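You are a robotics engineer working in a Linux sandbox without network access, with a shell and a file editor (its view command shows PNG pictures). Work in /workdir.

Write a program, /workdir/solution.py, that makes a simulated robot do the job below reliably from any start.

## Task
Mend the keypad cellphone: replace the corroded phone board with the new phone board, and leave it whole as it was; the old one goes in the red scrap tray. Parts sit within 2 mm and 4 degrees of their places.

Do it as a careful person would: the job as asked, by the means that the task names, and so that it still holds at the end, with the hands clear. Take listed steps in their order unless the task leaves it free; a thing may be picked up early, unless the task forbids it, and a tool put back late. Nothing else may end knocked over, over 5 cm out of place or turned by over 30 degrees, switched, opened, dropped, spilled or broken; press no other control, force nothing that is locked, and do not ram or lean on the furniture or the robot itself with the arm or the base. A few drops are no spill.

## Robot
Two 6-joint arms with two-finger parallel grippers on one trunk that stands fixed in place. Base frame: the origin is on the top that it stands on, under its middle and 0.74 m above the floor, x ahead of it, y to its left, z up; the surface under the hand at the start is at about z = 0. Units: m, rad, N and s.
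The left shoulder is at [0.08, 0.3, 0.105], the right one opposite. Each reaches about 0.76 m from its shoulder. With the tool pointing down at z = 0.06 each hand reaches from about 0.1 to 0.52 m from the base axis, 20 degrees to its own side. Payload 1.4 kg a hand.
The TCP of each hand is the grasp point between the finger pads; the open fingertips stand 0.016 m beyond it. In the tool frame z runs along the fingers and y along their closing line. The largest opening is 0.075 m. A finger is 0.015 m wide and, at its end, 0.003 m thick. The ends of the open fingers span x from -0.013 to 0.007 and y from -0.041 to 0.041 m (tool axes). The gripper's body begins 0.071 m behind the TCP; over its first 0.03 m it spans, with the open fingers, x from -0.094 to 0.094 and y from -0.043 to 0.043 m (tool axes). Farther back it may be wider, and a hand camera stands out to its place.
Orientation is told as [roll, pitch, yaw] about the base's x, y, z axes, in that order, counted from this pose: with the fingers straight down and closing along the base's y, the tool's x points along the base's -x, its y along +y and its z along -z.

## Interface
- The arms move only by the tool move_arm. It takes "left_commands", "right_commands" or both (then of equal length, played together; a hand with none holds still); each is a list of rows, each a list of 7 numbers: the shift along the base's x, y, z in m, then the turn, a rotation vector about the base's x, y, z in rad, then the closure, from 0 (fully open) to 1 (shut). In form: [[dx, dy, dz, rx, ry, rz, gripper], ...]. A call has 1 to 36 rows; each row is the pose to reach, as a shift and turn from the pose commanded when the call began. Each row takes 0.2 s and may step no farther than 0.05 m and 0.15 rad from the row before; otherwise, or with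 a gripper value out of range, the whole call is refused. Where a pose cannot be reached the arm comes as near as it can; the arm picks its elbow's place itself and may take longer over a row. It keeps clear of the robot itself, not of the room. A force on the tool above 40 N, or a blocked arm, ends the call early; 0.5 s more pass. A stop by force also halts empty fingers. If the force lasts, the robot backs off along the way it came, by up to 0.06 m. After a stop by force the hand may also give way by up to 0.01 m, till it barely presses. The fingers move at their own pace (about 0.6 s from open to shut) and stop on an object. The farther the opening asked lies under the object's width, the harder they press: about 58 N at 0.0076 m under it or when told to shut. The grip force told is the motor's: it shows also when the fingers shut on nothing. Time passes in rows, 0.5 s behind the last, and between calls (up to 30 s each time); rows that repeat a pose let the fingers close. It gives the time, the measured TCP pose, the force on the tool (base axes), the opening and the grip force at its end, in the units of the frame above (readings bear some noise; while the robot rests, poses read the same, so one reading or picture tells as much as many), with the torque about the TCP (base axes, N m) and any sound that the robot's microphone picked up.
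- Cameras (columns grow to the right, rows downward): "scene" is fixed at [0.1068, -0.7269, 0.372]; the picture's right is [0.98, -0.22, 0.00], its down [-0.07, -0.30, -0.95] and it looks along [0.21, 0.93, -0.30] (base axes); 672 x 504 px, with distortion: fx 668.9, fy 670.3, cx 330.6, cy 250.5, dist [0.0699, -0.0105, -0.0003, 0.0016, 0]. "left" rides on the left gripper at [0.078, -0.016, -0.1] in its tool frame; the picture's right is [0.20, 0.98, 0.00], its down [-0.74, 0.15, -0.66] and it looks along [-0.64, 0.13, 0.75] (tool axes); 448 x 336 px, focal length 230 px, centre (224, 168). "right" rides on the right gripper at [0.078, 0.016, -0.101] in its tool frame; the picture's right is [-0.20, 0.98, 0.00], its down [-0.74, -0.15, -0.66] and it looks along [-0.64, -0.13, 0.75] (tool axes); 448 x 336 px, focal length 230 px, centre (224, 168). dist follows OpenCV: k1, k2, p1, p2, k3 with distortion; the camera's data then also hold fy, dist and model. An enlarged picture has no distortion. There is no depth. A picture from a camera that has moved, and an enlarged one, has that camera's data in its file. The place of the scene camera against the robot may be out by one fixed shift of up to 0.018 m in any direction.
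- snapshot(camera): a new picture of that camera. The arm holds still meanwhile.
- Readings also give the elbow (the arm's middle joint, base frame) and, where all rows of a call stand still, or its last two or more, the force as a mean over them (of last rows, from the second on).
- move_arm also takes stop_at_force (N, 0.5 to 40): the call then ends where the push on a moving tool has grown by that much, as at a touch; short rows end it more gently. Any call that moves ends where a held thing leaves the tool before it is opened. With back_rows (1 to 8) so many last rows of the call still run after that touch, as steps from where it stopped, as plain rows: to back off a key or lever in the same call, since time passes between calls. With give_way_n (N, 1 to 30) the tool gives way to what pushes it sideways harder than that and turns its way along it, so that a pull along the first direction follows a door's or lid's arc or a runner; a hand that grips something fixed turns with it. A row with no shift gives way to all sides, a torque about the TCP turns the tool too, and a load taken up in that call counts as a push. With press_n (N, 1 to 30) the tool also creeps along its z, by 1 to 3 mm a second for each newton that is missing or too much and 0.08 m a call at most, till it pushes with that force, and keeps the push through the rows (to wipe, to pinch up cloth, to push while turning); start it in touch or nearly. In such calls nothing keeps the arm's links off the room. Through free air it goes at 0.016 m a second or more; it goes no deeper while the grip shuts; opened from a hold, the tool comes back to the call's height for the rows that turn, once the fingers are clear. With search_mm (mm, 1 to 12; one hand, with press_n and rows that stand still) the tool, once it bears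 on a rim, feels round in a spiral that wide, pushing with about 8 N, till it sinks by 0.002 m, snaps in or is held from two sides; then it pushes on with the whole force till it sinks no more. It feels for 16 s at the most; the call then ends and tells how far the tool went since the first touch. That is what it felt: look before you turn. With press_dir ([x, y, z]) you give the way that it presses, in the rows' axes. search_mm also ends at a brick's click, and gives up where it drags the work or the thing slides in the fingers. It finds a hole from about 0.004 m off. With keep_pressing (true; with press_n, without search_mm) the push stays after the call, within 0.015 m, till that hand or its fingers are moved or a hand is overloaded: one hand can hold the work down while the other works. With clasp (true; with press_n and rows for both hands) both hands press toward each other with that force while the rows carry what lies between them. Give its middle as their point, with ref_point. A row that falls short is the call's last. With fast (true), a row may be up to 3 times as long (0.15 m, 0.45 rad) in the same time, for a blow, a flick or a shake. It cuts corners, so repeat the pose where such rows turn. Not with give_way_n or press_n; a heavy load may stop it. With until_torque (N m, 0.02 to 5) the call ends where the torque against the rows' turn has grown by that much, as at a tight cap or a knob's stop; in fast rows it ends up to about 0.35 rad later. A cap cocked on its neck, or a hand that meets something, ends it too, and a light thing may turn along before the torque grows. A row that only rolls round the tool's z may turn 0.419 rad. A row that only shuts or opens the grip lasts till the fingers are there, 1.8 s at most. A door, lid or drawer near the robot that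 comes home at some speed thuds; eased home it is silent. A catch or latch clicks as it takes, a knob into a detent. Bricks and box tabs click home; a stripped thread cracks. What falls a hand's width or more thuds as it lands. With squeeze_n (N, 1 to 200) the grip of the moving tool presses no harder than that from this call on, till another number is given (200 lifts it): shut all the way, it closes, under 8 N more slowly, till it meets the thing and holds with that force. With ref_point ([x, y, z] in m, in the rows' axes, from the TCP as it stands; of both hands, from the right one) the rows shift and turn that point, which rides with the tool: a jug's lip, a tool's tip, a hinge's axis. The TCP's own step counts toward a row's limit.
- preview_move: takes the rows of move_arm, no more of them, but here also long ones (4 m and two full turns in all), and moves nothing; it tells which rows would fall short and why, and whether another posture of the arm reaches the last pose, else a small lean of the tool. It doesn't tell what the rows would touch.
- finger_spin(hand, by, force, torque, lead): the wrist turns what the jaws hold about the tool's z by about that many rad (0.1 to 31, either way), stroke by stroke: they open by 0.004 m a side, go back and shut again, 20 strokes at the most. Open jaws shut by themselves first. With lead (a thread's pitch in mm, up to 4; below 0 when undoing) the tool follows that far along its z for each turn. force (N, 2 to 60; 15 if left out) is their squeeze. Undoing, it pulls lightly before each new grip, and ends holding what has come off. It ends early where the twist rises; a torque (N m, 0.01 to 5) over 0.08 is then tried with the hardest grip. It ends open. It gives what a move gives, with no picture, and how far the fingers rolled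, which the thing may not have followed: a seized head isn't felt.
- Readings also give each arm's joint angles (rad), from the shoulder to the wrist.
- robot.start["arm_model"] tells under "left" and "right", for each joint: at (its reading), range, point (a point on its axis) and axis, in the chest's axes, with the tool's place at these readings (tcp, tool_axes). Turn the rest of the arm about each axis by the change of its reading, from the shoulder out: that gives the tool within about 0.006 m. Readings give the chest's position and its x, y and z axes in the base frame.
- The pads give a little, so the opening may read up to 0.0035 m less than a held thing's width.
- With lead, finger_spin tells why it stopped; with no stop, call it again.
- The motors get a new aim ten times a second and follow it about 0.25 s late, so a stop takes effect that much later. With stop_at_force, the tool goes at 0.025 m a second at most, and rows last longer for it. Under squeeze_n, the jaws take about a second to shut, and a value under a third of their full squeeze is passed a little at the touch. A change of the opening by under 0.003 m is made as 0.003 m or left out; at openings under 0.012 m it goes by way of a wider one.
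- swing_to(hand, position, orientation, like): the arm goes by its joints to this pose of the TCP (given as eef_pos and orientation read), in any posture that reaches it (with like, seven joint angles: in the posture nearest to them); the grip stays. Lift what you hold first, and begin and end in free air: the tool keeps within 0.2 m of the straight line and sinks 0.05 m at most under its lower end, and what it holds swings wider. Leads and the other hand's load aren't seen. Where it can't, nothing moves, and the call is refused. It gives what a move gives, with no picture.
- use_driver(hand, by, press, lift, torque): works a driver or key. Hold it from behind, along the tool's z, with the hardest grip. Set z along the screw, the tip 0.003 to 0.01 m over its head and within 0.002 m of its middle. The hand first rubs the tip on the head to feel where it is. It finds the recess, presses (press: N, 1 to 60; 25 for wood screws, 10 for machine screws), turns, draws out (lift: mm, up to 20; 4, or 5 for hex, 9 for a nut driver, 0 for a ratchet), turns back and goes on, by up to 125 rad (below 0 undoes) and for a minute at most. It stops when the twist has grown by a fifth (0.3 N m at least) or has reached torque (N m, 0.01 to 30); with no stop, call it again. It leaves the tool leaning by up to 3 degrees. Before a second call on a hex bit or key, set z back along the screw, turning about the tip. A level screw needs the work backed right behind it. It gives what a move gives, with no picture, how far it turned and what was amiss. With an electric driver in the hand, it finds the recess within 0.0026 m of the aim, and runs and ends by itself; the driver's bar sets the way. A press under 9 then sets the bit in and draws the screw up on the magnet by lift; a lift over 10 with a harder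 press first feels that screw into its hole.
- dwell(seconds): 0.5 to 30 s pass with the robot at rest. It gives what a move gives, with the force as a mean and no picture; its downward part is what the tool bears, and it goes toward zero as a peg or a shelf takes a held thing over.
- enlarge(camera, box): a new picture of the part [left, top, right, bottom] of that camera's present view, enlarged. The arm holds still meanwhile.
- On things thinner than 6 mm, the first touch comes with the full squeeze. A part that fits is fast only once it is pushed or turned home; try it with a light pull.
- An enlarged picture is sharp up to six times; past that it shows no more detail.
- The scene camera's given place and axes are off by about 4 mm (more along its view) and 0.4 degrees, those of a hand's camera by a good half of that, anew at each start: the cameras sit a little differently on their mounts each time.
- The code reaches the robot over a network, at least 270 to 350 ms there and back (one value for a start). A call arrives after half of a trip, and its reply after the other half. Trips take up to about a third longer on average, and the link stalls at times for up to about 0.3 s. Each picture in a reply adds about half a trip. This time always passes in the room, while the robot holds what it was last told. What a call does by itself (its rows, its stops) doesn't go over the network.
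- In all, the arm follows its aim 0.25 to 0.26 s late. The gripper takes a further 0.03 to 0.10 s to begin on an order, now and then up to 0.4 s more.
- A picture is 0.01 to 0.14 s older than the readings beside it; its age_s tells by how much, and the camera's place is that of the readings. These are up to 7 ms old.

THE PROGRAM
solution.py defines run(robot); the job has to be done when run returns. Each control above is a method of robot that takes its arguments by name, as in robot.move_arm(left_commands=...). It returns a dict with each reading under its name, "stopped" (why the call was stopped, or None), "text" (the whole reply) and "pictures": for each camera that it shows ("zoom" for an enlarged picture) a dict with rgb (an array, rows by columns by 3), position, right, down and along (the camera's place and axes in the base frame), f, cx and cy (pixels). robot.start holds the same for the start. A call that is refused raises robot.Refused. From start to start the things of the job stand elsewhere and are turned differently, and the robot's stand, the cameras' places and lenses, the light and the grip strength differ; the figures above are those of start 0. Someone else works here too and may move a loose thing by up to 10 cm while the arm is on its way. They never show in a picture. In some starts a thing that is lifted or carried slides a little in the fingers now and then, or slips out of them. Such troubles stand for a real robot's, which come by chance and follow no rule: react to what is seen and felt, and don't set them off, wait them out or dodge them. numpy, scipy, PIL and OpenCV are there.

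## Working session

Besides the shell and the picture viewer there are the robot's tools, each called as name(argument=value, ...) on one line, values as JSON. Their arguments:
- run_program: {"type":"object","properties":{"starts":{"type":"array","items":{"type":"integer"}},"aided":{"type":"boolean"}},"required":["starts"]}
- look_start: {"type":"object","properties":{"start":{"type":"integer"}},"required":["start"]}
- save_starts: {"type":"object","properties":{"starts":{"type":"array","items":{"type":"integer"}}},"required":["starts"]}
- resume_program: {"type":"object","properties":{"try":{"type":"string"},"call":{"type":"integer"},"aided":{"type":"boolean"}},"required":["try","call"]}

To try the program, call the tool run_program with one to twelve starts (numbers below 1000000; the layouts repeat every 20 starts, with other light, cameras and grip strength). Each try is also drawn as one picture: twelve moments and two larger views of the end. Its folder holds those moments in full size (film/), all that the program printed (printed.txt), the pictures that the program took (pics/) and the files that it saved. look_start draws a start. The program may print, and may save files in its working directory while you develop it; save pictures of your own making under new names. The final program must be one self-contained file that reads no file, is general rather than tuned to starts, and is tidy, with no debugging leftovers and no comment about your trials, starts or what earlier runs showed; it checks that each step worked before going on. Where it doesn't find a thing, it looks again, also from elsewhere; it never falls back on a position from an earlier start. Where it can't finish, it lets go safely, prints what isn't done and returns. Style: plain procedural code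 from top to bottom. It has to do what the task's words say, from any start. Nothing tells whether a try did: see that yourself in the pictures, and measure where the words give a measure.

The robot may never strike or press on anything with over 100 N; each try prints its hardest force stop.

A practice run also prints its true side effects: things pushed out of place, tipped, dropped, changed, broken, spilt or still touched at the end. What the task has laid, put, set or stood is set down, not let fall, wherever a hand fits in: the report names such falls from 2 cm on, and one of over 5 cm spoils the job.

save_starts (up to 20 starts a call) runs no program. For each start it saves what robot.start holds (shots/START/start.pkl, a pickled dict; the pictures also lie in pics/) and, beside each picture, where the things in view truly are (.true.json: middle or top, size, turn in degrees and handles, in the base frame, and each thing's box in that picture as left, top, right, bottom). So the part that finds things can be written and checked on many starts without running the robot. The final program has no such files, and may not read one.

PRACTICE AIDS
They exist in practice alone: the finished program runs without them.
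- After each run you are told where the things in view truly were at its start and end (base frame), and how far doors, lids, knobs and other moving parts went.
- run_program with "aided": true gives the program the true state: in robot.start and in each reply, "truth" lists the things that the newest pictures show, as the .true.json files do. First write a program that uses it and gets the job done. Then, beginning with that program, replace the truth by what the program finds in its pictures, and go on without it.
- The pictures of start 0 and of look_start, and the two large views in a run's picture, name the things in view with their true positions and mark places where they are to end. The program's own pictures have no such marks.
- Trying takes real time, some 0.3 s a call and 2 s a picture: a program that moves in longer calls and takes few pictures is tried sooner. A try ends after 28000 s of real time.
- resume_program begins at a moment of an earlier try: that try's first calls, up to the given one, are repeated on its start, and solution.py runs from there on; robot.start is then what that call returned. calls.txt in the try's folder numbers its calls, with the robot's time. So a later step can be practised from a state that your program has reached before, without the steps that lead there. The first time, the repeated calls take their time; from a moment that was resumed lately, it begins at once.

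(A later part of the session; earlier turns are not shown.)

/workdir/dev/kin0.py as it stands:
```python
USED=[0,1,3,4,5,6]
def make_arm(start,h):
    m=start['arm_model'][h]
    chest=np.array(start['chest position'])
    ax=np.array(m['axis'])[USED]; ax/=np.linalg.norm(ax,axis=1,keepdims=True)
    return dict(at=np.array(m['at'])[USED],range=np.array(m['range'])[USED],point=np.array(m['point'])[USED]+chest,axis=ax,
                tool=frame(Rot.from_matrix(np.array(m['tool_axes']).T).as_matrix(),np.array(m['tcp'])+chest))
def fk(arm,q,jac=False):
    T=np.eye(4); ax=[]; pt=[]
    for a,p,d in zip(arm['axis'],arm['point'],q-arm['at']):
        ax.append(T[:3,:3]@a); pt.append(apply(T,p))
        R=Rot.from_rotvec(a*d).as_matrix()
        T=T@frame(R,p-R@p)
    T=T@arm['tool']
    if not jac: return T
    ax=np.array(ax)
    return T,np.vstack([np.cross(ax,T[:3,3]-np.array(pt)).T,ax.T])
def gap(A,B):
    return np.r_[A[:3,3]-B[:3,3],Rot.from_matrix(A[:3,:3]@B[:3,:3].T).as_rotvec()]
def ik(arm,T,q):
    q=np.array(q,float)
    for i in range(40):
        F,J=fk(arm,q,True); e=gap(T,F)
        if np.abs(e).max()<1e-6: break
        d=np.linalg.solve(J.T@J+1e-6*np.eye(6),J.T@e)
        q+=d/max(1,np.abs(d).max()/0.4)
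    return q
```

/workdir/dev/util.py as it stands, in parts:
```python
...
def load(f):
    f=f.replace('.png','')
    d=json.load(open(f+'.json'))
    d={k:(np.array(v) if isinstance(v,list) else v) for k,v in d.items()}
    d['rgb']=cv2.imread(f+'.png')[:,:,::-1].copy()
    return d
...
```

```bash
cd /workdir/dev; cat e9.py e10.py views.py ba2.py util.py mont.py; ls ../runs ../runs/012_start18 ../runs/014_start4
```

```text
import pickle
np.set_printoptions(precision=4, suppress=True, linewidth=200)
def scene_zoom(robot, P, w):
    p = robot.start['pictures']['scene']; u = pixels(p, apply(inv(camera_pose(p)), P))
    try: return robot.enlarge(camera='scene', box=[float(x) for x in (u[0]-w/2, u[1]-w*3/8, u[0]+w/2, u[1]+w*3/8)])
    except robot.Refused: pass
RIG = rig(D)
COVER = dict(name='cover', model=cover(D), seat=flat(0, 0, .021), hold=above(np.eye(4), -.015, .0195), width=.054, squeeze=60, rim=.0025)
BATTERY = dict(name='battery', model=battery(D), seat=flat(.014, 0, .024), hold=above(np.eye(4), -.008, .0197), width=.034, squeeze=20, rim=.0027)
BOARD = dict(name='board', model=board(D), seat=flat(0, 0, .018), hold=above(np.eye(4), -.034, .023), width=.038, squeeze=30, rim=.0055)
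def stack(*parts): return merged(RIG, *[moved(p['model'], p['seat']) for p in parts])
def up(T, h): return flat(0, 0, h) @ T
def show(T): return (untwist(T) * 1000).round(1)

def look(arm, model, W, rng=0, held=None, tag=''):
    E, S = model
    pts = apply(W, E[:, :3])
    if held: pts = np.vstack([pts, apply(tool_pose(arm) @ held['in'], held['model'][0][:, :3])])
    pic = picture(arm, box_around(arm, pts, 10 + rng / 2))
    T = inv(tool_pose(arm) @ arm['mount']) @ W; bl = [fingers(arm)]
    if held:
        r = fit(pic, inv(arm['mount']) @ held['in'], *held['model'], bl, reaches=(8, 5, 3, 2), prior=(0.003, 0.04))
        held['in'] = arm['mount'] @ r['T']
        print('   in hand', round(r['share'], 2), r['n'], show(held['hold'] @ held['in']), (r['sd'] * 1000).round(1))
        LOG.append(('fit', held['name'], r['T'], list(bl), True))
        bl.append((r['T'], held['model'][1], 0.001))
    if rng: T = coarse(pic, T, E, S, bl, rng)
    r = fit(pic, T, E, S, bl, reaches=(8, 5, 3, 2), prior=(0.02, 0.08) if rng else (0.004, 0.02))
    LOG.append(('fit', tag, r['T'], list(bl), False))
    W1 = level(arm, r['T'])
    print('   look', tag, round(r['share'], 2), r['n'], round(r['rms'], 2), 'dW', show(inv(W) @ W1), (r['sd'] * 1000).round(1), 'tilt', arm['tilt'], 'rise', round(arm['rise'], 4))
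    return W1

def lift(arm, z=0.085):
    T = tool_pose(arm); travel(arm, [up(T, z - T[2, 3])], step=0.012)

def grasp(arm, part, model, W, seat, tag, probe=False):
    G = seat @ part['hold']; opening = max(0, 1 - (part['width'] + 0.014) / 0.075)
    travel(arm, [above(W, G[0, 3] - 0.02, 0.09)], grip=opening, hold=2)
    W = look(arm, model, W, 50, tag=tag)
    travel(arm, [up(W @ G, 0.018)], step=0.012); settle(arm, up(W @ G, 0.018), 0.001)
    W = look(arm, model, W, tag=tag)
    travel(arm, [up(W @ G, 0.002)], step=0.005); settle(arm, W @ G, verbose=False)
    W = look(arm, model, W, tag=tag); settle(arm, W @ G, 0.0006)
    status(arm, 'at grip', W @ G @ frame(R0))
    play(arm, [arm['qc']] * 7, grip=1.0, squeeze_n=part['squeeze']); status(arm, 'gripped', W @ G @ frame(R0))
    part['in'] = inv(tool_pose(arm)) @ W @ seat
    if probe: capture(arm, part, W @ seat)
    q = arm['q'].copy(); T0 = tool_pose(arm)
    for i in range(1, 14):
        q1 = solve(arm, up(T0, 0.006 * i))
        play(arm, [q1 + BAND * np.clip((q1 - q) / .003, -1, 1)]); status(arm, 'pull', W @ G @ frame(R0))
        if tool_pose(arm)[2, 3] > T0[2, 3] + 0.008: break
    lift(arm, T0[2, 3] + 0.025)
    W = look(arm, *(part.get('under') or (RIG,)), W, held=part, tag=part['utag']) if seat[2, 3] > 0 else W
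    lift(arm)
    return W

def release(arm, part):
    play(arm, [arm['qc']] * 4, grip=max(0, 1 - (part['width'] + 0.012) / 0.075))

def lay(arm, part, P):
    G = P @ inv(part['in'])
    travel(arm, [up(G, 0.085 - G[2, 3]), up(G, 0.015)]); settle(arm, up(G, 0.015), 0.002)
    travel(arm, [up(G, -0.006)], step=0.004); status(arm, 'laid', G @ frame(R0))
    P = tool_pose(arm) @ part['in']; P[2, 3] = 0
    release(arm, part); lift(arm)
    return P

def insert(arm, part, W):
    model, tag = part['under'][0], part['utag']
    def goal(h): return up(W @ part['seat'], h) @ inv(part['in'])
    def err(): return show(inv(W @ part['seat']) @ tool_pose(arm) @ part['in'])
    travel(arm, [goal(0.04)], hold=2)
    W = look(arm, model, W, 30, part, tag); print('err', err())
    travel(arm, [goal(part['rim'] + 0.008)], step=0.008)
    for h in (0.008, 0.003, 0.002, 0.002, 0.002):
        settle(arm, goal(part['rim'] + h), 0.0004 if h < .004 else .001, about=part['in'][:3, 3], verbose=h < .004)
        W = look(arm, model, W, 0, part, tag); e = err(); print('err', e)
        if h < 0.0025 and max(abs(e[0]), abs(e[1]) + abs(e[5]) * .05) < 0.5: break
    for h in np.arange(part['rim'] + 0.0005, -0.001, -0.0015):
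        settle(arm, goal(h), 0.0005, 5, about=part['in'][:3, 3]); print('down', h, err(), arm['force'])
    W = look(arm, model, W, 0, part, tag); print('err', err())
    q = arm['q'].copy()
    for d in (0.004, 0.010, 0.016):
        q1 = solve(arm, goal(-d)); play(arm, [q1 + BAND * np.clip((q1 - q) / .006, -1, 1)] * 2); print('push', d, err(), arm['force'])
    W = look(arm, model, W, 0, part, tag); print('err', err())
    play(arm, [arm['q']] * 2)
    release(arm, part); lift(arm)
    travel(arm, [above(W, -0.03, 0.075)], grip=0.0, hold=2)
    W = look(arm, merged(model, moved(part['model'], part['seat'])), W, 20, tag=tag + '+' + part['name'])
    scene_zoom(arm['robot'], W[:3, 3] + [0, 0, .02], 130)
    print(truth(arm['reply']))
    return W


def pull(arm):
    q = arm['q'].copy(); T0 = tool_pose(arm)
    for i in range(1, 14):
        q1 = solve(arm, up(T0, 0.006 * i))
        play(arm, [q1 + BAND * np.clip((q1 - q) / .003, -1, 1)])
        if tool_pose(arm)[2, 3] > T0[2, 3] + 0.008: break

def capture(arm, part, S):
    hin = part['in'].copy()
    def err(): return show(inv(S) @ tool_pose(arm) @ hin)
    for off in [(0,0,0),(1,0,0),(-1,0,0),(0,1,0),(0,-1,0),(1.8,0,0),(-1.8,0,0),(0,1.8,0),(0,-1.8,0),(2.8,0,0),(0,-2.8,0),(0,0,.03),(0,0,0)]:
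        pull(arm)
        def goal(h): return S @ flat(off[0] * MM, off[1] * MM, h, off[2]) @ inv(hin)
        settle(arm, goal(part['rim'] + .003), 0.0004, about=hin[:3, 3])
        settle(arm, goal(part['rim'] + .001), 0.0004, 5, about=hin[:3, 3])
        print('OFF', part['name'], off, 'hover', err())
        q = arm['q'].copy(); qs = []
        q1 = solve(arm, goal(-0.003)); lead = BAND * np.clip((q1 - q) / .006, -1, 1)
        play(arm, [q + lead * .8] + [q + (q1 - q) * k + lead for k in (.2, .4, .6, .8, 1, 1)]); print('OFF     down ', err(), arm['force'])
        qs = []
        for a in np.arange(16) * np.pi / 4:
            q2 = solve(arm, goal(-0.005) @ flat(0.005 * np.cos(a), 0.005 * np.sin(a)))
            qs.append(q2 + lead + 0.7 * BAND * np.clip((q2 - solve(arm, goal(-0.005))) / .012, -1, 1))
        play(arm, qs + [q1 + lead] * 2); print('OFF     wiggle', err(), arm['force'])
        play(arm, [arm['q']])

def body(robot):
    arm = make_hand(robot, 'left'); t = truth(robot.start)
    def at(n): return flat(*t[n]['centre'][:2], 0, np.radians(t[n]['yaw']))
    W = at('blue back cover'); N = at('new phone board'); tray = at('red scrap tray')
    COVER.update(under=(stack(BOARD, BATTERY),), utag='rig+board+battery'); BATTERY.update(under=(stack(BOARD),), utag='rig+board'); BOARD.update(under=(RIG,), utag='rig')
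    def views(model, tag):
        for x, z, yaw in ((-0.06, 0.07, 0), (-0.02, 0.065, 0.7), (0.0, 0.07, 1.4), (-0.01, 0.065, -0.6), (0.02, 0.09, 2.2), (-0.03, 0.10, 0.3)):
            lift(arm); travel(arm, [above(W @ flat(0, 0, 0, yaw), x, 0.085), above(W @ flat(0, 0, 0, yaw), x, z)], hold=2, grip=0.0)
            look(arm, model, W, 40, tag=tag)
        lift(arm)
    views(stack(COVER), 'rig+cover')
    W = grasp(arm, COVER, stack(COVER), W, COVER['seat'], 'rig+cover', True)
    Pc = lay(arm, COVER, flat(0.36, 0.38, 0, -0.6))
    views(stack(BOARD, BATTERY), 'rig+board+battery')
    W = grasp(arm, BATTERY, stack(BOARD, BATTERY), W, BATTERY['seat'], 'rig+board+battery', True)
    Pb = lay(arm, BATTERY, flat(0.22, 0.3, 0, -np.pi / 2))
    views(stack(BOARD), 'rig+board')
    W = grasp(arm, BOARD, stack(BOARD), W, BOARD['seat'], 'rig+board', True)
    lay(arm, BOARD, flat(0.24, 0.08, 0, -np.pi / 2))
    views(RIG, 'rig')

def run(robot):
    try: body(robot)
    finally: pickle.dump(LOG, open('log.pkl', 'wb'))
import pickle
np.set_printoptions(precision=1, suppress=True, linewidth=200)
def feel(arm, tag):
    q = arm['q'].copy(); ends = []
    a = (BAND + 0.025) * [1, 1, 1, -1, 1, 1]
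    for s in (1, -1, 1, -1):
        play(arm, [q + s * a * k for k in (.4, .7, .85, 1, 1, 1)]); ends.append(arm['q'] - q)
    e = np.array(ends)
    print(tag, 'offset', e[:2].mean(0) * 1000, e[2:].mean(0) * 1000, 'band', (np.abs(a) - np.abs(e[0] - e[1]) / 2) * 1000, (np.abs(a) - np.abs(e[2] - e[3]) / 2) * 1000)
    play(arm, [arm['q']])
def body(robot):
    arm = make_hand(robot, 'left')
    c = truth(robot.start)['blue back cover']['centre']
    W = flat(c[0], c[1], 0, -np.pi/2); G = above(W, -0.03, 0.085)
    travel(arm, [G]); feel(arm, 'start')
    for i in range(50):
        d = np.array([0.00004, 0.0004, 0, 0.0004, 0, 0.00004])
        r = robot.move_arm(left_commands=[[*map(float, d), 0.0]])
        arm['cmd'] = frame(Rot.from_rotvec(d[3:]).as_matrix() @ arm['cmd'][:3, :3], arm['cmd'][:3, 3] + d[:3])
    take_reading(arm, r); arm['qc'] = reach(arm, arm['cmd'], arm['qc'])
    travel(arm, [G]); feel(arm, 'small')
    def sync():
        T = arm['read']
        r = robot.swing_to(hand='left', position=[float(x) for x in T[:3, 3] + [0, 0, .005]], orientation=[float(x) for x in Rot.from_matrix(T[:3, :3] @ R0).as_euler('xyz')])
        print(r['text'][:60].replace('\n', ' '), [l for l in r['text'].split('\n') if not l.startswith(('t:', 'left_', 'right_', 'chest'))])
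        arm['cmd'] = flat(0, 0, .005) @ T; arm['qc'] = reach(arm, arm['cmd'], arm['qc']); take_reading(arm, r)
        print('after swing', gap(arm['read'], arm['cmd']) * 1000)
    sync(); feel(arm, 'swing')
    rs = np.random.RandomState(1); q0 = arm['q'].copy()
    for k in range(150):
        play(arm, [q0 + rs.uniform(-.03, .03, 6), q0 + rs.uniform(-.003, .003, 6)])
    feel(arm, 'random')
    for k in range(6):
        travel(arm, [above(W @ flat(0, 0, 0, 2.2), 0.02, 0.09)]); travel(arm, [above(flat(.25, .35), 0, 0.09)]); travel(arm, [G])
    feel(arm, 'far')
    sync(); feel(arm, 'swing')
    W = look(arm, stack(COVER), W, 50, tag='rig+cover')
    travel(arm, [above(W, 0, 0.058)], grip=1.0, step=0.01); settle(arm, above(W, 0, 0.053), 0.001)
    for n in (10, 25):
        r = robot.move_arm(left_commands=[[0, 0, 0, 0, 0, 0, 1.0]] * 12, press_n=n); take_reading(arm, r); print(r['text']); status(arm, 'pressed', W)
    arm['qc'] = arm['q'].copy(); arm['cmd'] = arm['read'].copy()
    play(arm, [arm['qc']] * 3); status(arm, 'still', W)
    lift(arm); feel(arm, 'after press')
    sync(); feel(arm, 'swing')
def run(robot):
    try: body(robot)
    finally: pickle.dump(LOG, open('log.pkl', 'wb'))
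import sys,glob,pickle,json,numpy as np,cv2
sys.path.insert(0,'/workdir/dev')
from util import load
G={}
exec(''.join(open('/workdir/dev/'+f).read() for f in('fit0.py','kin0.py','models2.py','motion1.py')),G)
globals().update(G)
def views(run):
    L=pickle.load(open(f'/workdir/runs/{run}/log.pkl','rb'))
    pics=[(f,load(f)) for f in sorted(glob.glob(f'/workdir/runs/{run}/pics/*_zoom.png'))]
    pics=[p for p in pics if p[1]['rgb'].shape[1]<600]
    out=[];k=-1
    for l in L:
        if l[0]=='pic': k+=1; cur=l
        if l[0]=='fit': out.append(dict(file=pics[k][0][-12:-9],p=pics[k][1],name=l[1],T=l[2],bl=l[3],held=l[4],read=cur[1],mount=cur[2],width=cur[3],run=run))
    return out
SEAT=dict(rig=np.eye(4),cover=flat(0,0,.021),battery=flat(.014,0,.024),board=flat(0,0,.018))
def build(name,d):
    n=name.split('+')
    if n[0]!='rig': return G[n[0]](d)
    SEAT=dict(rig=np.eye(4),cover=flat(0,0,d['scov']*MM),battery=flat(d['sbx']*MM,0,d['sbat']*MM),board=flat(0,0,d['sboard']*MM))
    return merged(*[moved(G[k](d),SEAT[k]) for k in n])
def sheet(vs,fn,d=D,nc=3,size=(600,450)):
    ims={}
    for v in vs:
        E,S=build(v['name'],d)
        r=fit(v['p'],v['T'],E,S,v['bl'],reaches=(2,),ret=True,prior=(1e-5,1e-4))
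        key=v['run'][:3]+'/'+v['file']
        ims[key]=overlay(v['p'],v['T'],E,S,v['bl'],res=r,im=ims.get(key),gain=1.5)
    for k,im in ims.items(): cv2.putText(im,k,(5,25),0,.9,(0,255,255),2)
    ims=[cv2.resize(i,size,interpolation=cv2.INTER_AREA) for i in ims.values()]
    while len(ims)%nc: ims.append(ims[0]*0)
    cv2.imwrite(fn,np.vstack([np.hstack(ims[i:i+nc]) for i in range(0,len(ims),nc)]))
if __name__=='__main__':
    vs=views(sys.argv[1])
    if len(sys.argv)==2: print([(v['file'],v['name']) for v in vs])
    else: sheet([v for v in vs if v['file'] in sys.argv[2:]],'/workdir/pics/a.png',nc=2,size=(896,672))
from views import *
def bundle2(vs,D,free,rounds=5,lam=1.0):
    D=dict(D); D0=dict(D)
    for rd in range(rounds):
        M={}
        for name in {v['name'] for v in vs}:
            E,S=build(name,D); dE=[]
            for k in free:
                d=dict(D); d[k]+=.01; dE.append((build(name,d)[0][:,:3]-E[:,:3])/.01)
            M[name]=E,S,np.array(dE)
        H=np.eye(len(free))*lam; g=-lam*np.array([D[k]-D0[k] for k in free]); tot=[]; 
        for v in vs:
            E,S,dE=M[v['name']]
            r=fit(v['p'],v['T'],E,S,v['bl'],reaches=(4,2.5) if rd<2 else (2.5,),ret=True,prior=(.004,.02)); v['T']=T=r['T']; v['share']=r['share']
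            idx=r['idx']; reach=3.5 if rd<2 else 2.0; sig=1.5 if rd<2 else .7
            u,n,pos,st=search(v['p'],features(v['p']),T,E[idx],reach)
            sc=st*np.exp(-.5*(pos/sig)**2); k=sc.argmax(1); i=np.arange(len(idx)); w=sc[i,k]; res=pos[i,k]
            Pc=apply(T,E[idx,:3]); gc=v['p']['f']/Pc[:,2:]*np.c_[n,-(n*Pc[:,:2]).sum(1)/Pc[:,2]]; go=gc@T[:3,:3]
            Jp=np.c_[go,np.cross(E[idx,:3],go)]; Jd=np.einsum('kij,ij->ik',dE[:,idx],go)
            A=(Jp.T*w)@Jp; B=(Jp.T*w)@Jd; Ai=np.linalg.inv(A+np.eye(6)*1e-3)
            H+=(Jd.T*w)@Jd-B.T@Ai@B; g+=(Jd.T*w)@res-B.T@Ai@((Jp.T*w)@res); tot.append(r['share'])
        dx=np.linalg.solve(H,g)*1.3
        for k,x in zip(free,dx): D[k]+=float(np.clip(x,-.6,.6))
        print(rd,np.mean(tot).round(3),{k:round(D[k],2) for k in free},flush=True)
    print('sd',dict(zip(free,np.sqrt(np.diag(np.linalg.inv(H))).round(2).tolist())))
    return D
if __name__=='__main__':
    vs=[]
    for run in('013_start4','013_start15'): vs+=[v for v in views(run) if not v['held'] and len(v['bl'])==1]
    vs=[v for v in vs if not (v['name']=='rig+board' and 0)]
    vs+=[v for v in views('012_start18') if not v['held'] and len(v['bl'])==1 and (int(v['file'])<145 or '+' not in v['name'])]
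    print(len(vs))
    fixed='hx hy hr lox loy lor lir sboard sbat scov spr btb'.split()
    D1=bundle2(vs,D,[k for k in D if k not in fixed],8)
    pickle.dump((D1,[v['T'] for v in vs]),open('ba2.pkl','wb'))
    sheet([v for v in vs if v['run']=='013_start15' and v['file'] in('028','317','584','837')],'/workdir/pics/a.png',D1,2,(896,672))
import cv2,json,numpy as np,pickle
from scipy.spatial.transform import Rotation as Rot
np.set_printoptions(precision=4, suppress=True, linewidth=200)
def load(f):
    f=f.replace('.png','')
    d=json.load(open(f+'.json'))
    d={k:(np.array(v) if isinstance(v,list) else v) for k,v in d.items()}
    d['rgb']=cv2.imread(f+'.png')[:,:,::-1].copy()
    return d
def proj(pic, P):
    d = np.asarray(P, float) - pic['position']
    z = d @ pic['along']
    return np.stack([pic['cx'] + pic['f'] * (d @ pic['right']) / z, pic['cy'] + pic['f'] * (d @ pic['down']) / z], -1)
def boxpts(c,size,yaw):
    R=Rot.from_euler('z',yaw,degrees=True).as_matrix()
    P=np.array([[x,y,z] for z in(-.5,.5) for x,y in[(-.5,-.5),(.5,-.5),(.5,.5),(-.5,.5)]])*size
    return P@R.T+c
def drawbox(im,pic,P,k=1,col=(0,255,0)):
    u=(proj(pic,P)*k*16).astype(int)
    for a,b in [(0,1),(1,2),(2,3),(3,0),(4,5),(5,6),(6,7),(7,4),(0,4),(1,5),(2,6),(3,7)]:
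        cv2.line(im,tuple(u[a]),tuple(u[b]),col,1,cv2.LINE_AA,4)
def ortho(pic,R,t,z,xr,yr,k=7,grid=True,gain=1.0):
    """object frame mm; R,t object->base (t in m)"""
    xs=np.arange(xr[0]*k,xr[1]*k)/k; ys=np.arange(yr[1]*k,yr[0]*k,-1)/k
    X,Y=np.meshgrid(xs,ys)
    P=np.stack([X,Y,np.full_like(X,z)],-1)/1000@R.T+t
    u=(proj(pic,P)-.5).astype(np.float32)
    im=cv2.remap(pic['rgb'][:,:,::-1].copy(),u[...,0],u[...,1],cv2.INTER_CUBIC)
    im=np.clip(im*float(gain),0,255).astype(np.uint8)
    if grid:
        o=im.copy()
        for x in range(int(np.ceil(xr[0]/10))*10,xr[1],10):
            c=int(round((x-xr[0])*k)); cv2.line(o,(c,0),(c,o.shape[0]),(0,255,255),1); cv2.putText(im,str(x),(c+2,12),0,.4,(0,0,255),1); cv2.putText(o,str(x),(c+2,12),0,.4,(0,0,255),1)
        for y in range(int(np.ceil(yr[0]/10))*10,yr[1],10):
            c=int(round((yr[1]-y)*k)); cv2.line(o,(0,c),(o.shape[1],c),(0,255,255),1); cv2.putText(im,str(y),(2,c-2),0,.4,(0,0,255),1); cv2.putText(o,str(y),(2,c-2),0,.4,(0,0,255),1)
        im=cv2.addWeighted(im,.75,o,.25,0)
    return im
def Rz(d): return Rot.from_euler('z',d,degrees=True).as_matrix()
def back(pic,u,z):
    u=np.asarray(u,float)
    d=pic['along']+np.multiply.outer((u[...,0]-pic['cx'])/pic['f'],pic['right'])+np.multiply.outer((u[...,1]-pic['cy'])/pic['f'],pic['down'])
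    return pic['position']+d*((z-pic['position'][2])/d[...,2])[...,None]
import sys,cv2,numpy as np,os
out=sys.argv[1]; nc=int(sys.argv[2]); sc=float(sys.argv[3]); fs=sys.argv[4:]
ims=[]
for f in fs:
    im=cv2.imread(f)
    W,H=int(448*sc),int(336*sc)
    k=min(W/im.shape[1],H/im.shape[0])
    im2=cv2.resize(im,(int(im.shape[1]*k),int(im.shape[0]*k)),interpolation=cv2.INTER_AREA if k<1 else cv2.INTER_CUBIC)
    c=np.zeros((H,W,3),np.uint8); c[:im2.shape[0],:im2.shape[1]]=im2
    cv2.putText(c,'/'.join(f.split('/')[-3::2])[-26:],(4,14),0,0.45,(0,255,255),1)
    ims.append(c)
while len(ims)%nc: ims.append(np.zeros_like(ims[0]))
cv2.imwrite(out,np.vstack([np.hstack(ims[i:i+nc]) for i in range(0,len(ims),nc)]))
../runs:
002_start1
003_start15
004_start15
005_start0
006_start4
007_start0
007_start4
008_start11
009_start18
010_start1
010_start18
011_start1
011_start18
012_start18
013_start15
013_start4
014_start4

../runs/012_start18:
calls.txt
film
film.png
log.pkl
pics
printed.txt
solution.py

../runs/014_start4:
calls.txt
film
film.png
log.pkl
pics
printed.txt
solution.py
```

View /workdir/runs/012_start18/film.png

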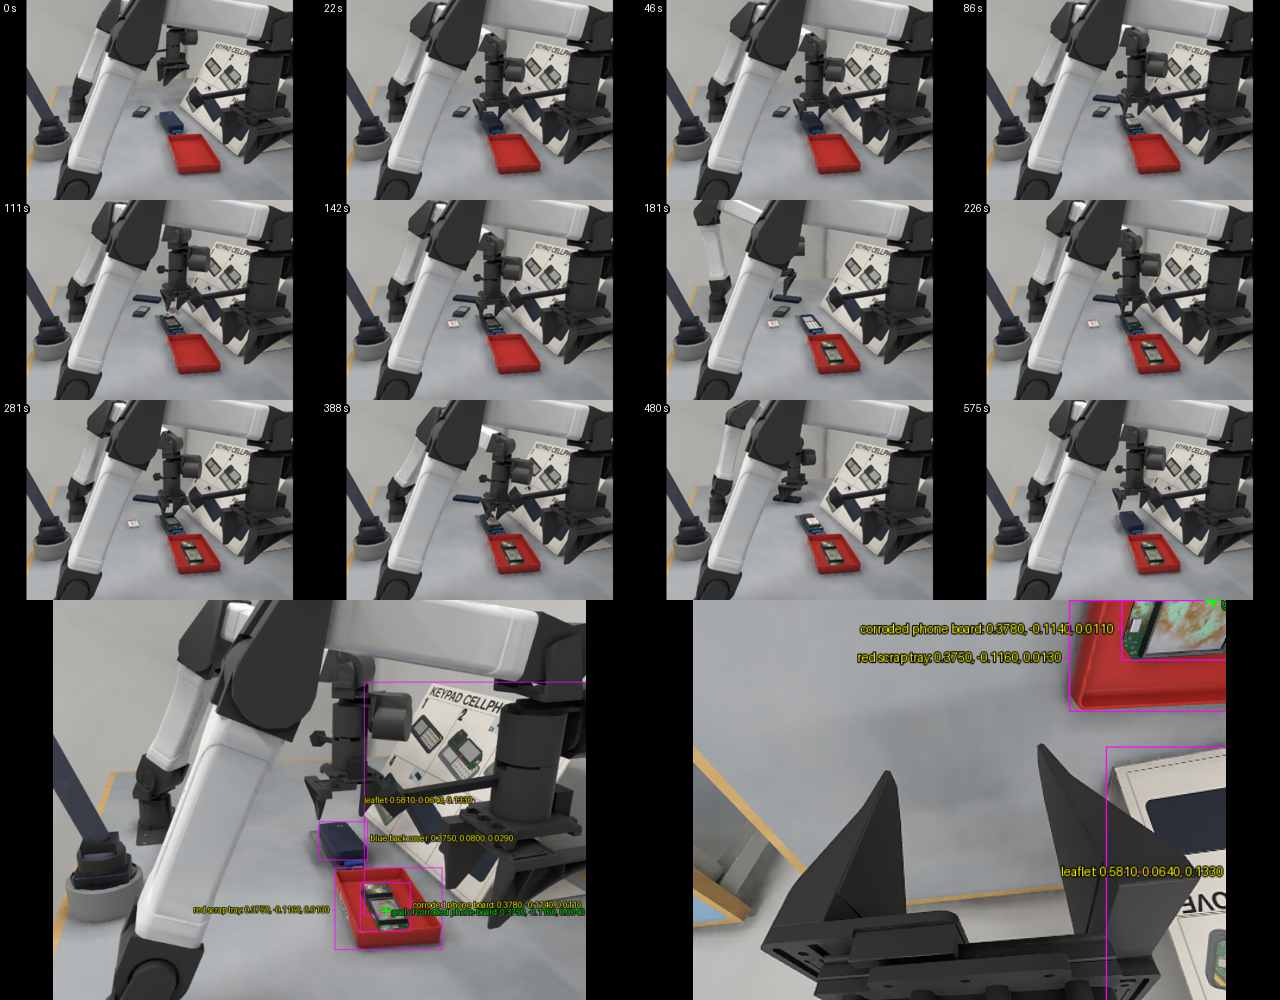

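View /workdir/pics/a.png

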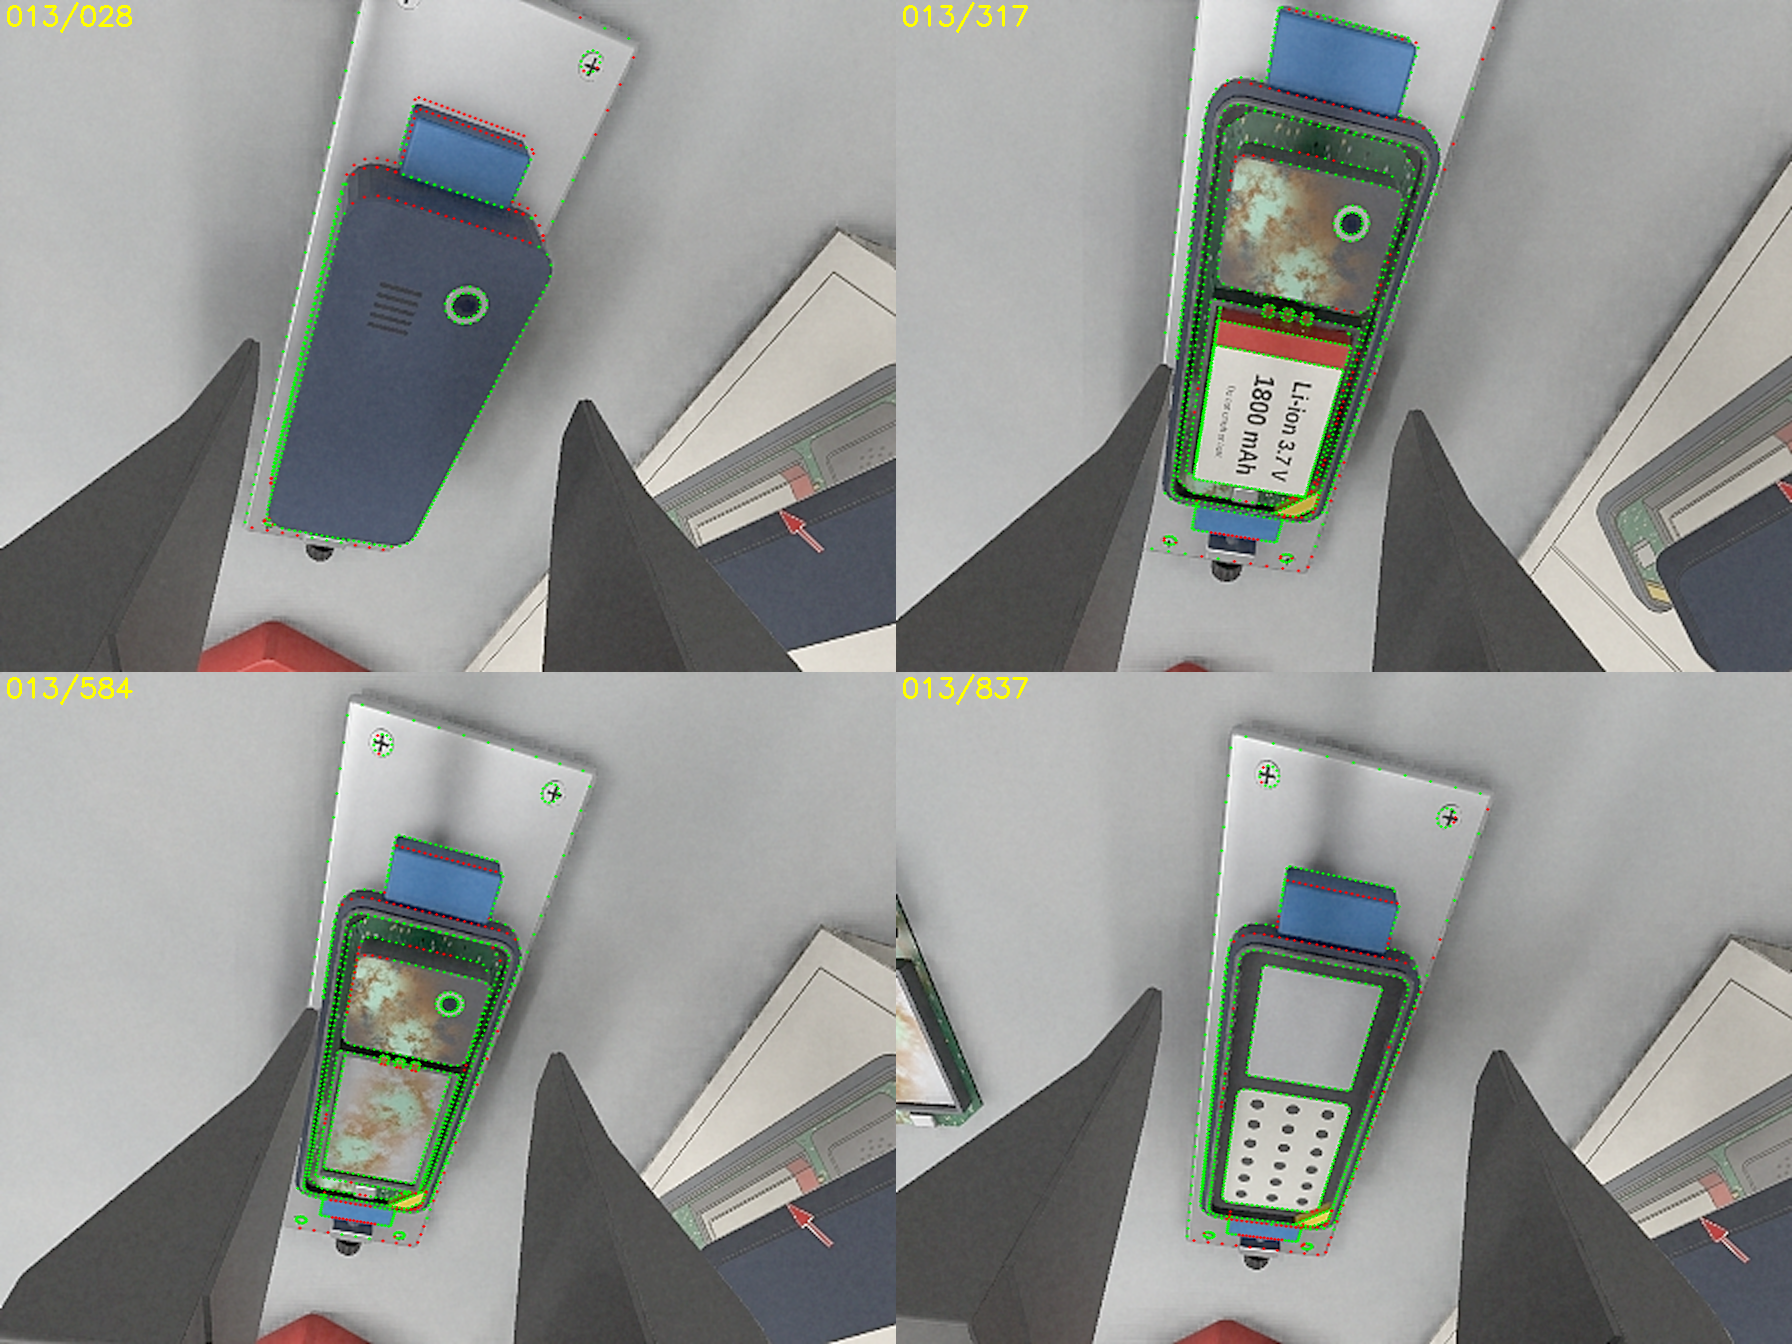

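```bash
cd /workdir; python - <<'E'
import json,pickle
t=json.load(open('shots/0/pics/000_scene.true.json'))
print(json.dumps(t)[:1800])
D1,_=pickle.load(open('dev/ba2.pkl','rb'))
print({k:round(v,2) for k,v in D1.items()})
E
cd dev; python views.py 013_start4 | cut -c1-900; python views.py 013_start15 | cut -c1-900
```

```text
{"time_s": 0.0, "things": [{"name": "new phone board", "centre": [0.285, 0.206, 0.007], "size": [0.114, 0.045, 0.013], "yaw": 59.0, "tilt": 0, "foot_top_z": [0.0, 0.013], "box": [294, 283, 344, 315]}, {"name": "blue back cover", "centre": [0.375, 0.03, 0.028], "size": [0.124, 0.054, 0.014], "yaw": -90.0, "tilt": 0, "foot_top_z": [0.021, 0.035], "box": [383, 300, 452, 350]}, {"name": "scrap", "top": [0.264, -0.092, 0.004], "size": [0.164, 0.104], "yaw": -95.0}, {"name": "red scrap tray", "centre": [0.264, -0.092, 0.013], "size": [0.17, 0.11, 0.025], "yaw": -95.0, "tilt": 0, "foot_top_z": [0.0, 0.025], "box": [299, 343, 425, 445]}, {"name": "leaflet", "centre": [0.612, 0.045, 0.133], "size": [0.42, 0.193, 0.265], "yaw": -87.0, "tilt": 0, "foot_top_z": [0.0, 0.265], "box": [445, 112, 675, 409]}]}
{'plx': 102.36, 'ply': 32.22, 'plz': 5.53, 'scx': 95.43, 'scy': 22.5, 'scr': 2.3, 'scz': 6.32, 'jx': 76.1, 'jy': 15.03, 'jz': 17.89, 'hx': 62, 'hy': 27, 'hr': 8, 'hz0': 14.98, 'hz1': 20.91, 'lox': 59.6, 'loy': 24.6, 'lor': 5.6, 'lz': 22.51, 'lix': 58.09, 'liy': 23.46, 'lir': 4.2, 'cvz': 14.88, 'clx': -41.23, 'cly': 9.03, 'clo': 5.42, 'cli': 3.62, 'clz': 15.42, 'pcx': 56.98, 'pcy': 22.24, 'pcc': 4.9, 'pck': 11.46, 'pcz': 2.08, 'spx0': -50.86, 'spx1': -20.84, 'spy': 19.03, 'spr': 3, 'spz': 13.07, 'blx': -41.83, 'bly': 8.93, 'blo': 3.95, 'bli': 2.45, 'blz': 13.82, 'frx0': -15.05, 'frx1': 43.06, 'fry': 19.64, 'frz': 9.17, 'flx0': -12.87, 'flx1': 40.61, 'fly': 17.19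, 'flz': 6.87, 'gx0': -16.53, 'gx1': -13.19, 'gw': 1.34, 'gy': 4.99, 'gz': 9.13, 'dx0': -51.92, 'dx1': -11.93, 'dy': 17.09, 'dz': 18.67, 'kx0': -6.05, 'kx1': 54.1, 'ky': 19.1, 'kz': 18.6, 'keya': 45.38, 'keyb': 52.76, 'keyz': 22.41, 'jzb': 7.4, 'jxb': 75.72, 'jyb': 14.81, 'cvx': 61.41, 'cvy': 26.51, 'sbat': 24, 'sbx': 14.15, 'sboard': 18, 'scov': 21, 'rcx': 26.53, 'rcy': 17.13, 'rcz': 8.4, 'btb': 0, 'btx': 26.24, 'bty': 17.05, 'btz': 8.26, 'btr': -19.41}
[('004', 'rig+cover'), ('008', 'rig+cover'), ('012', 'rig+cover'), ('016', 'rig+cover'), ('020', 'rig+cover'), ('024', 'rig+cover'), ('027', 'rig+cover'), ('031', 'rig+cover'), ('040', 'rig+cover'), ('315', 'cover'), ('315', 'rig+board+battery'), ('325', 'rig+board+battery'), ('328', 'rig+board+battery'), ('331', 'rig+board+battery'), ('335', 'rig+board+battery'), ('338', 'rig+board+battery'), ('341', 'rig+board+battery'), ('345', 'rig+board+battery'), ('348', 'rig+board+battery'), ('360', 'rig+board+battery'), ('593', 'battery'), ('593', 'rig+board'), ('604', 'rig+board'), ('607', 'rig+board'), ('610', 'rig+board'), ('613', 'rig+board'), ('616', 'rig+board'), ('619', 'rig+board'), ('622', 'rig+board'), ('626', 'rig+board'), ('634', 'rig+board'), ('864', 'board'), ('864', 'rig'), ('877', 'rig'), ('880', 'rig'), ('883', 'rig'), ('886', 'rig'), ('889', 'rig'), ('893', 'rig')]
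[('004', 'rig+cover'), ('008', 'rig+cover'), ('012', 'rig+cover'), ('016', 'rig+cover'), ('020', 'rig+cover'), ('024', 'rig+cover'), ('028', 'rig+cover'), ('033', 'rig+cover'), ('043', 'rig+cover'), ('289', 'cover'), ('289', 'rig+board+battery'), ('298', 'rig+board+battery'), ('301', 'rig+board+battery'), ('304', 'rig+board+battery'), ('307', 'rig+board+battery'), ('311', 'rig+board+battery'), ('314', 'rig+board+battery'), ('317', 'rig+board+battery'), ('322', 'rig+board+battery'), ('328', 'rig+board+battery'), ('555', 'battery'), ('555', 'rig+board'), ('565', 'rig+board'), ('568', 'rig+board'), ('571', 'rig+board'), ('574', 'rig+board'), ('577', 'rig+board'), ('580', 'rig+board'), ('584', 'rig+board'), ('586', 'rig+board'), ('590', 'rig+board'), ('828', 'board'), ('828', 'rig'), ('837', 'rig'), ('841', 'rig'), ('844', 'rig'), ('847', 'rig'), ('850', 'rig'), ('853', 'rig')]
```

```bash
cd /workdir; python - <<'E'
import cv2,numpy as np
fs=['runs/013_start4/pics/008_zoom.png','runs/013_start4/pics/012_zoom.png','runs/013_start4/pics/040_zoom.png','runs/013_start4/pics/315_zoom.png']
ims=[]
for f in fs:
    im=cv2.imread(f); im=cv2.resize(im,None,fx=2,fy=2,interpolation=cv2.INTER_CUBIC)
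    ims.append(np.clip(255*(im/255.)**(1/1.8),0,255).astype(np.uint8))
cv2.imwrite('pics/a.png',np.vstack([np.hstack(ims[:2]),np.hstack(ims[2:])]))
E
```

```text
(no output)
```

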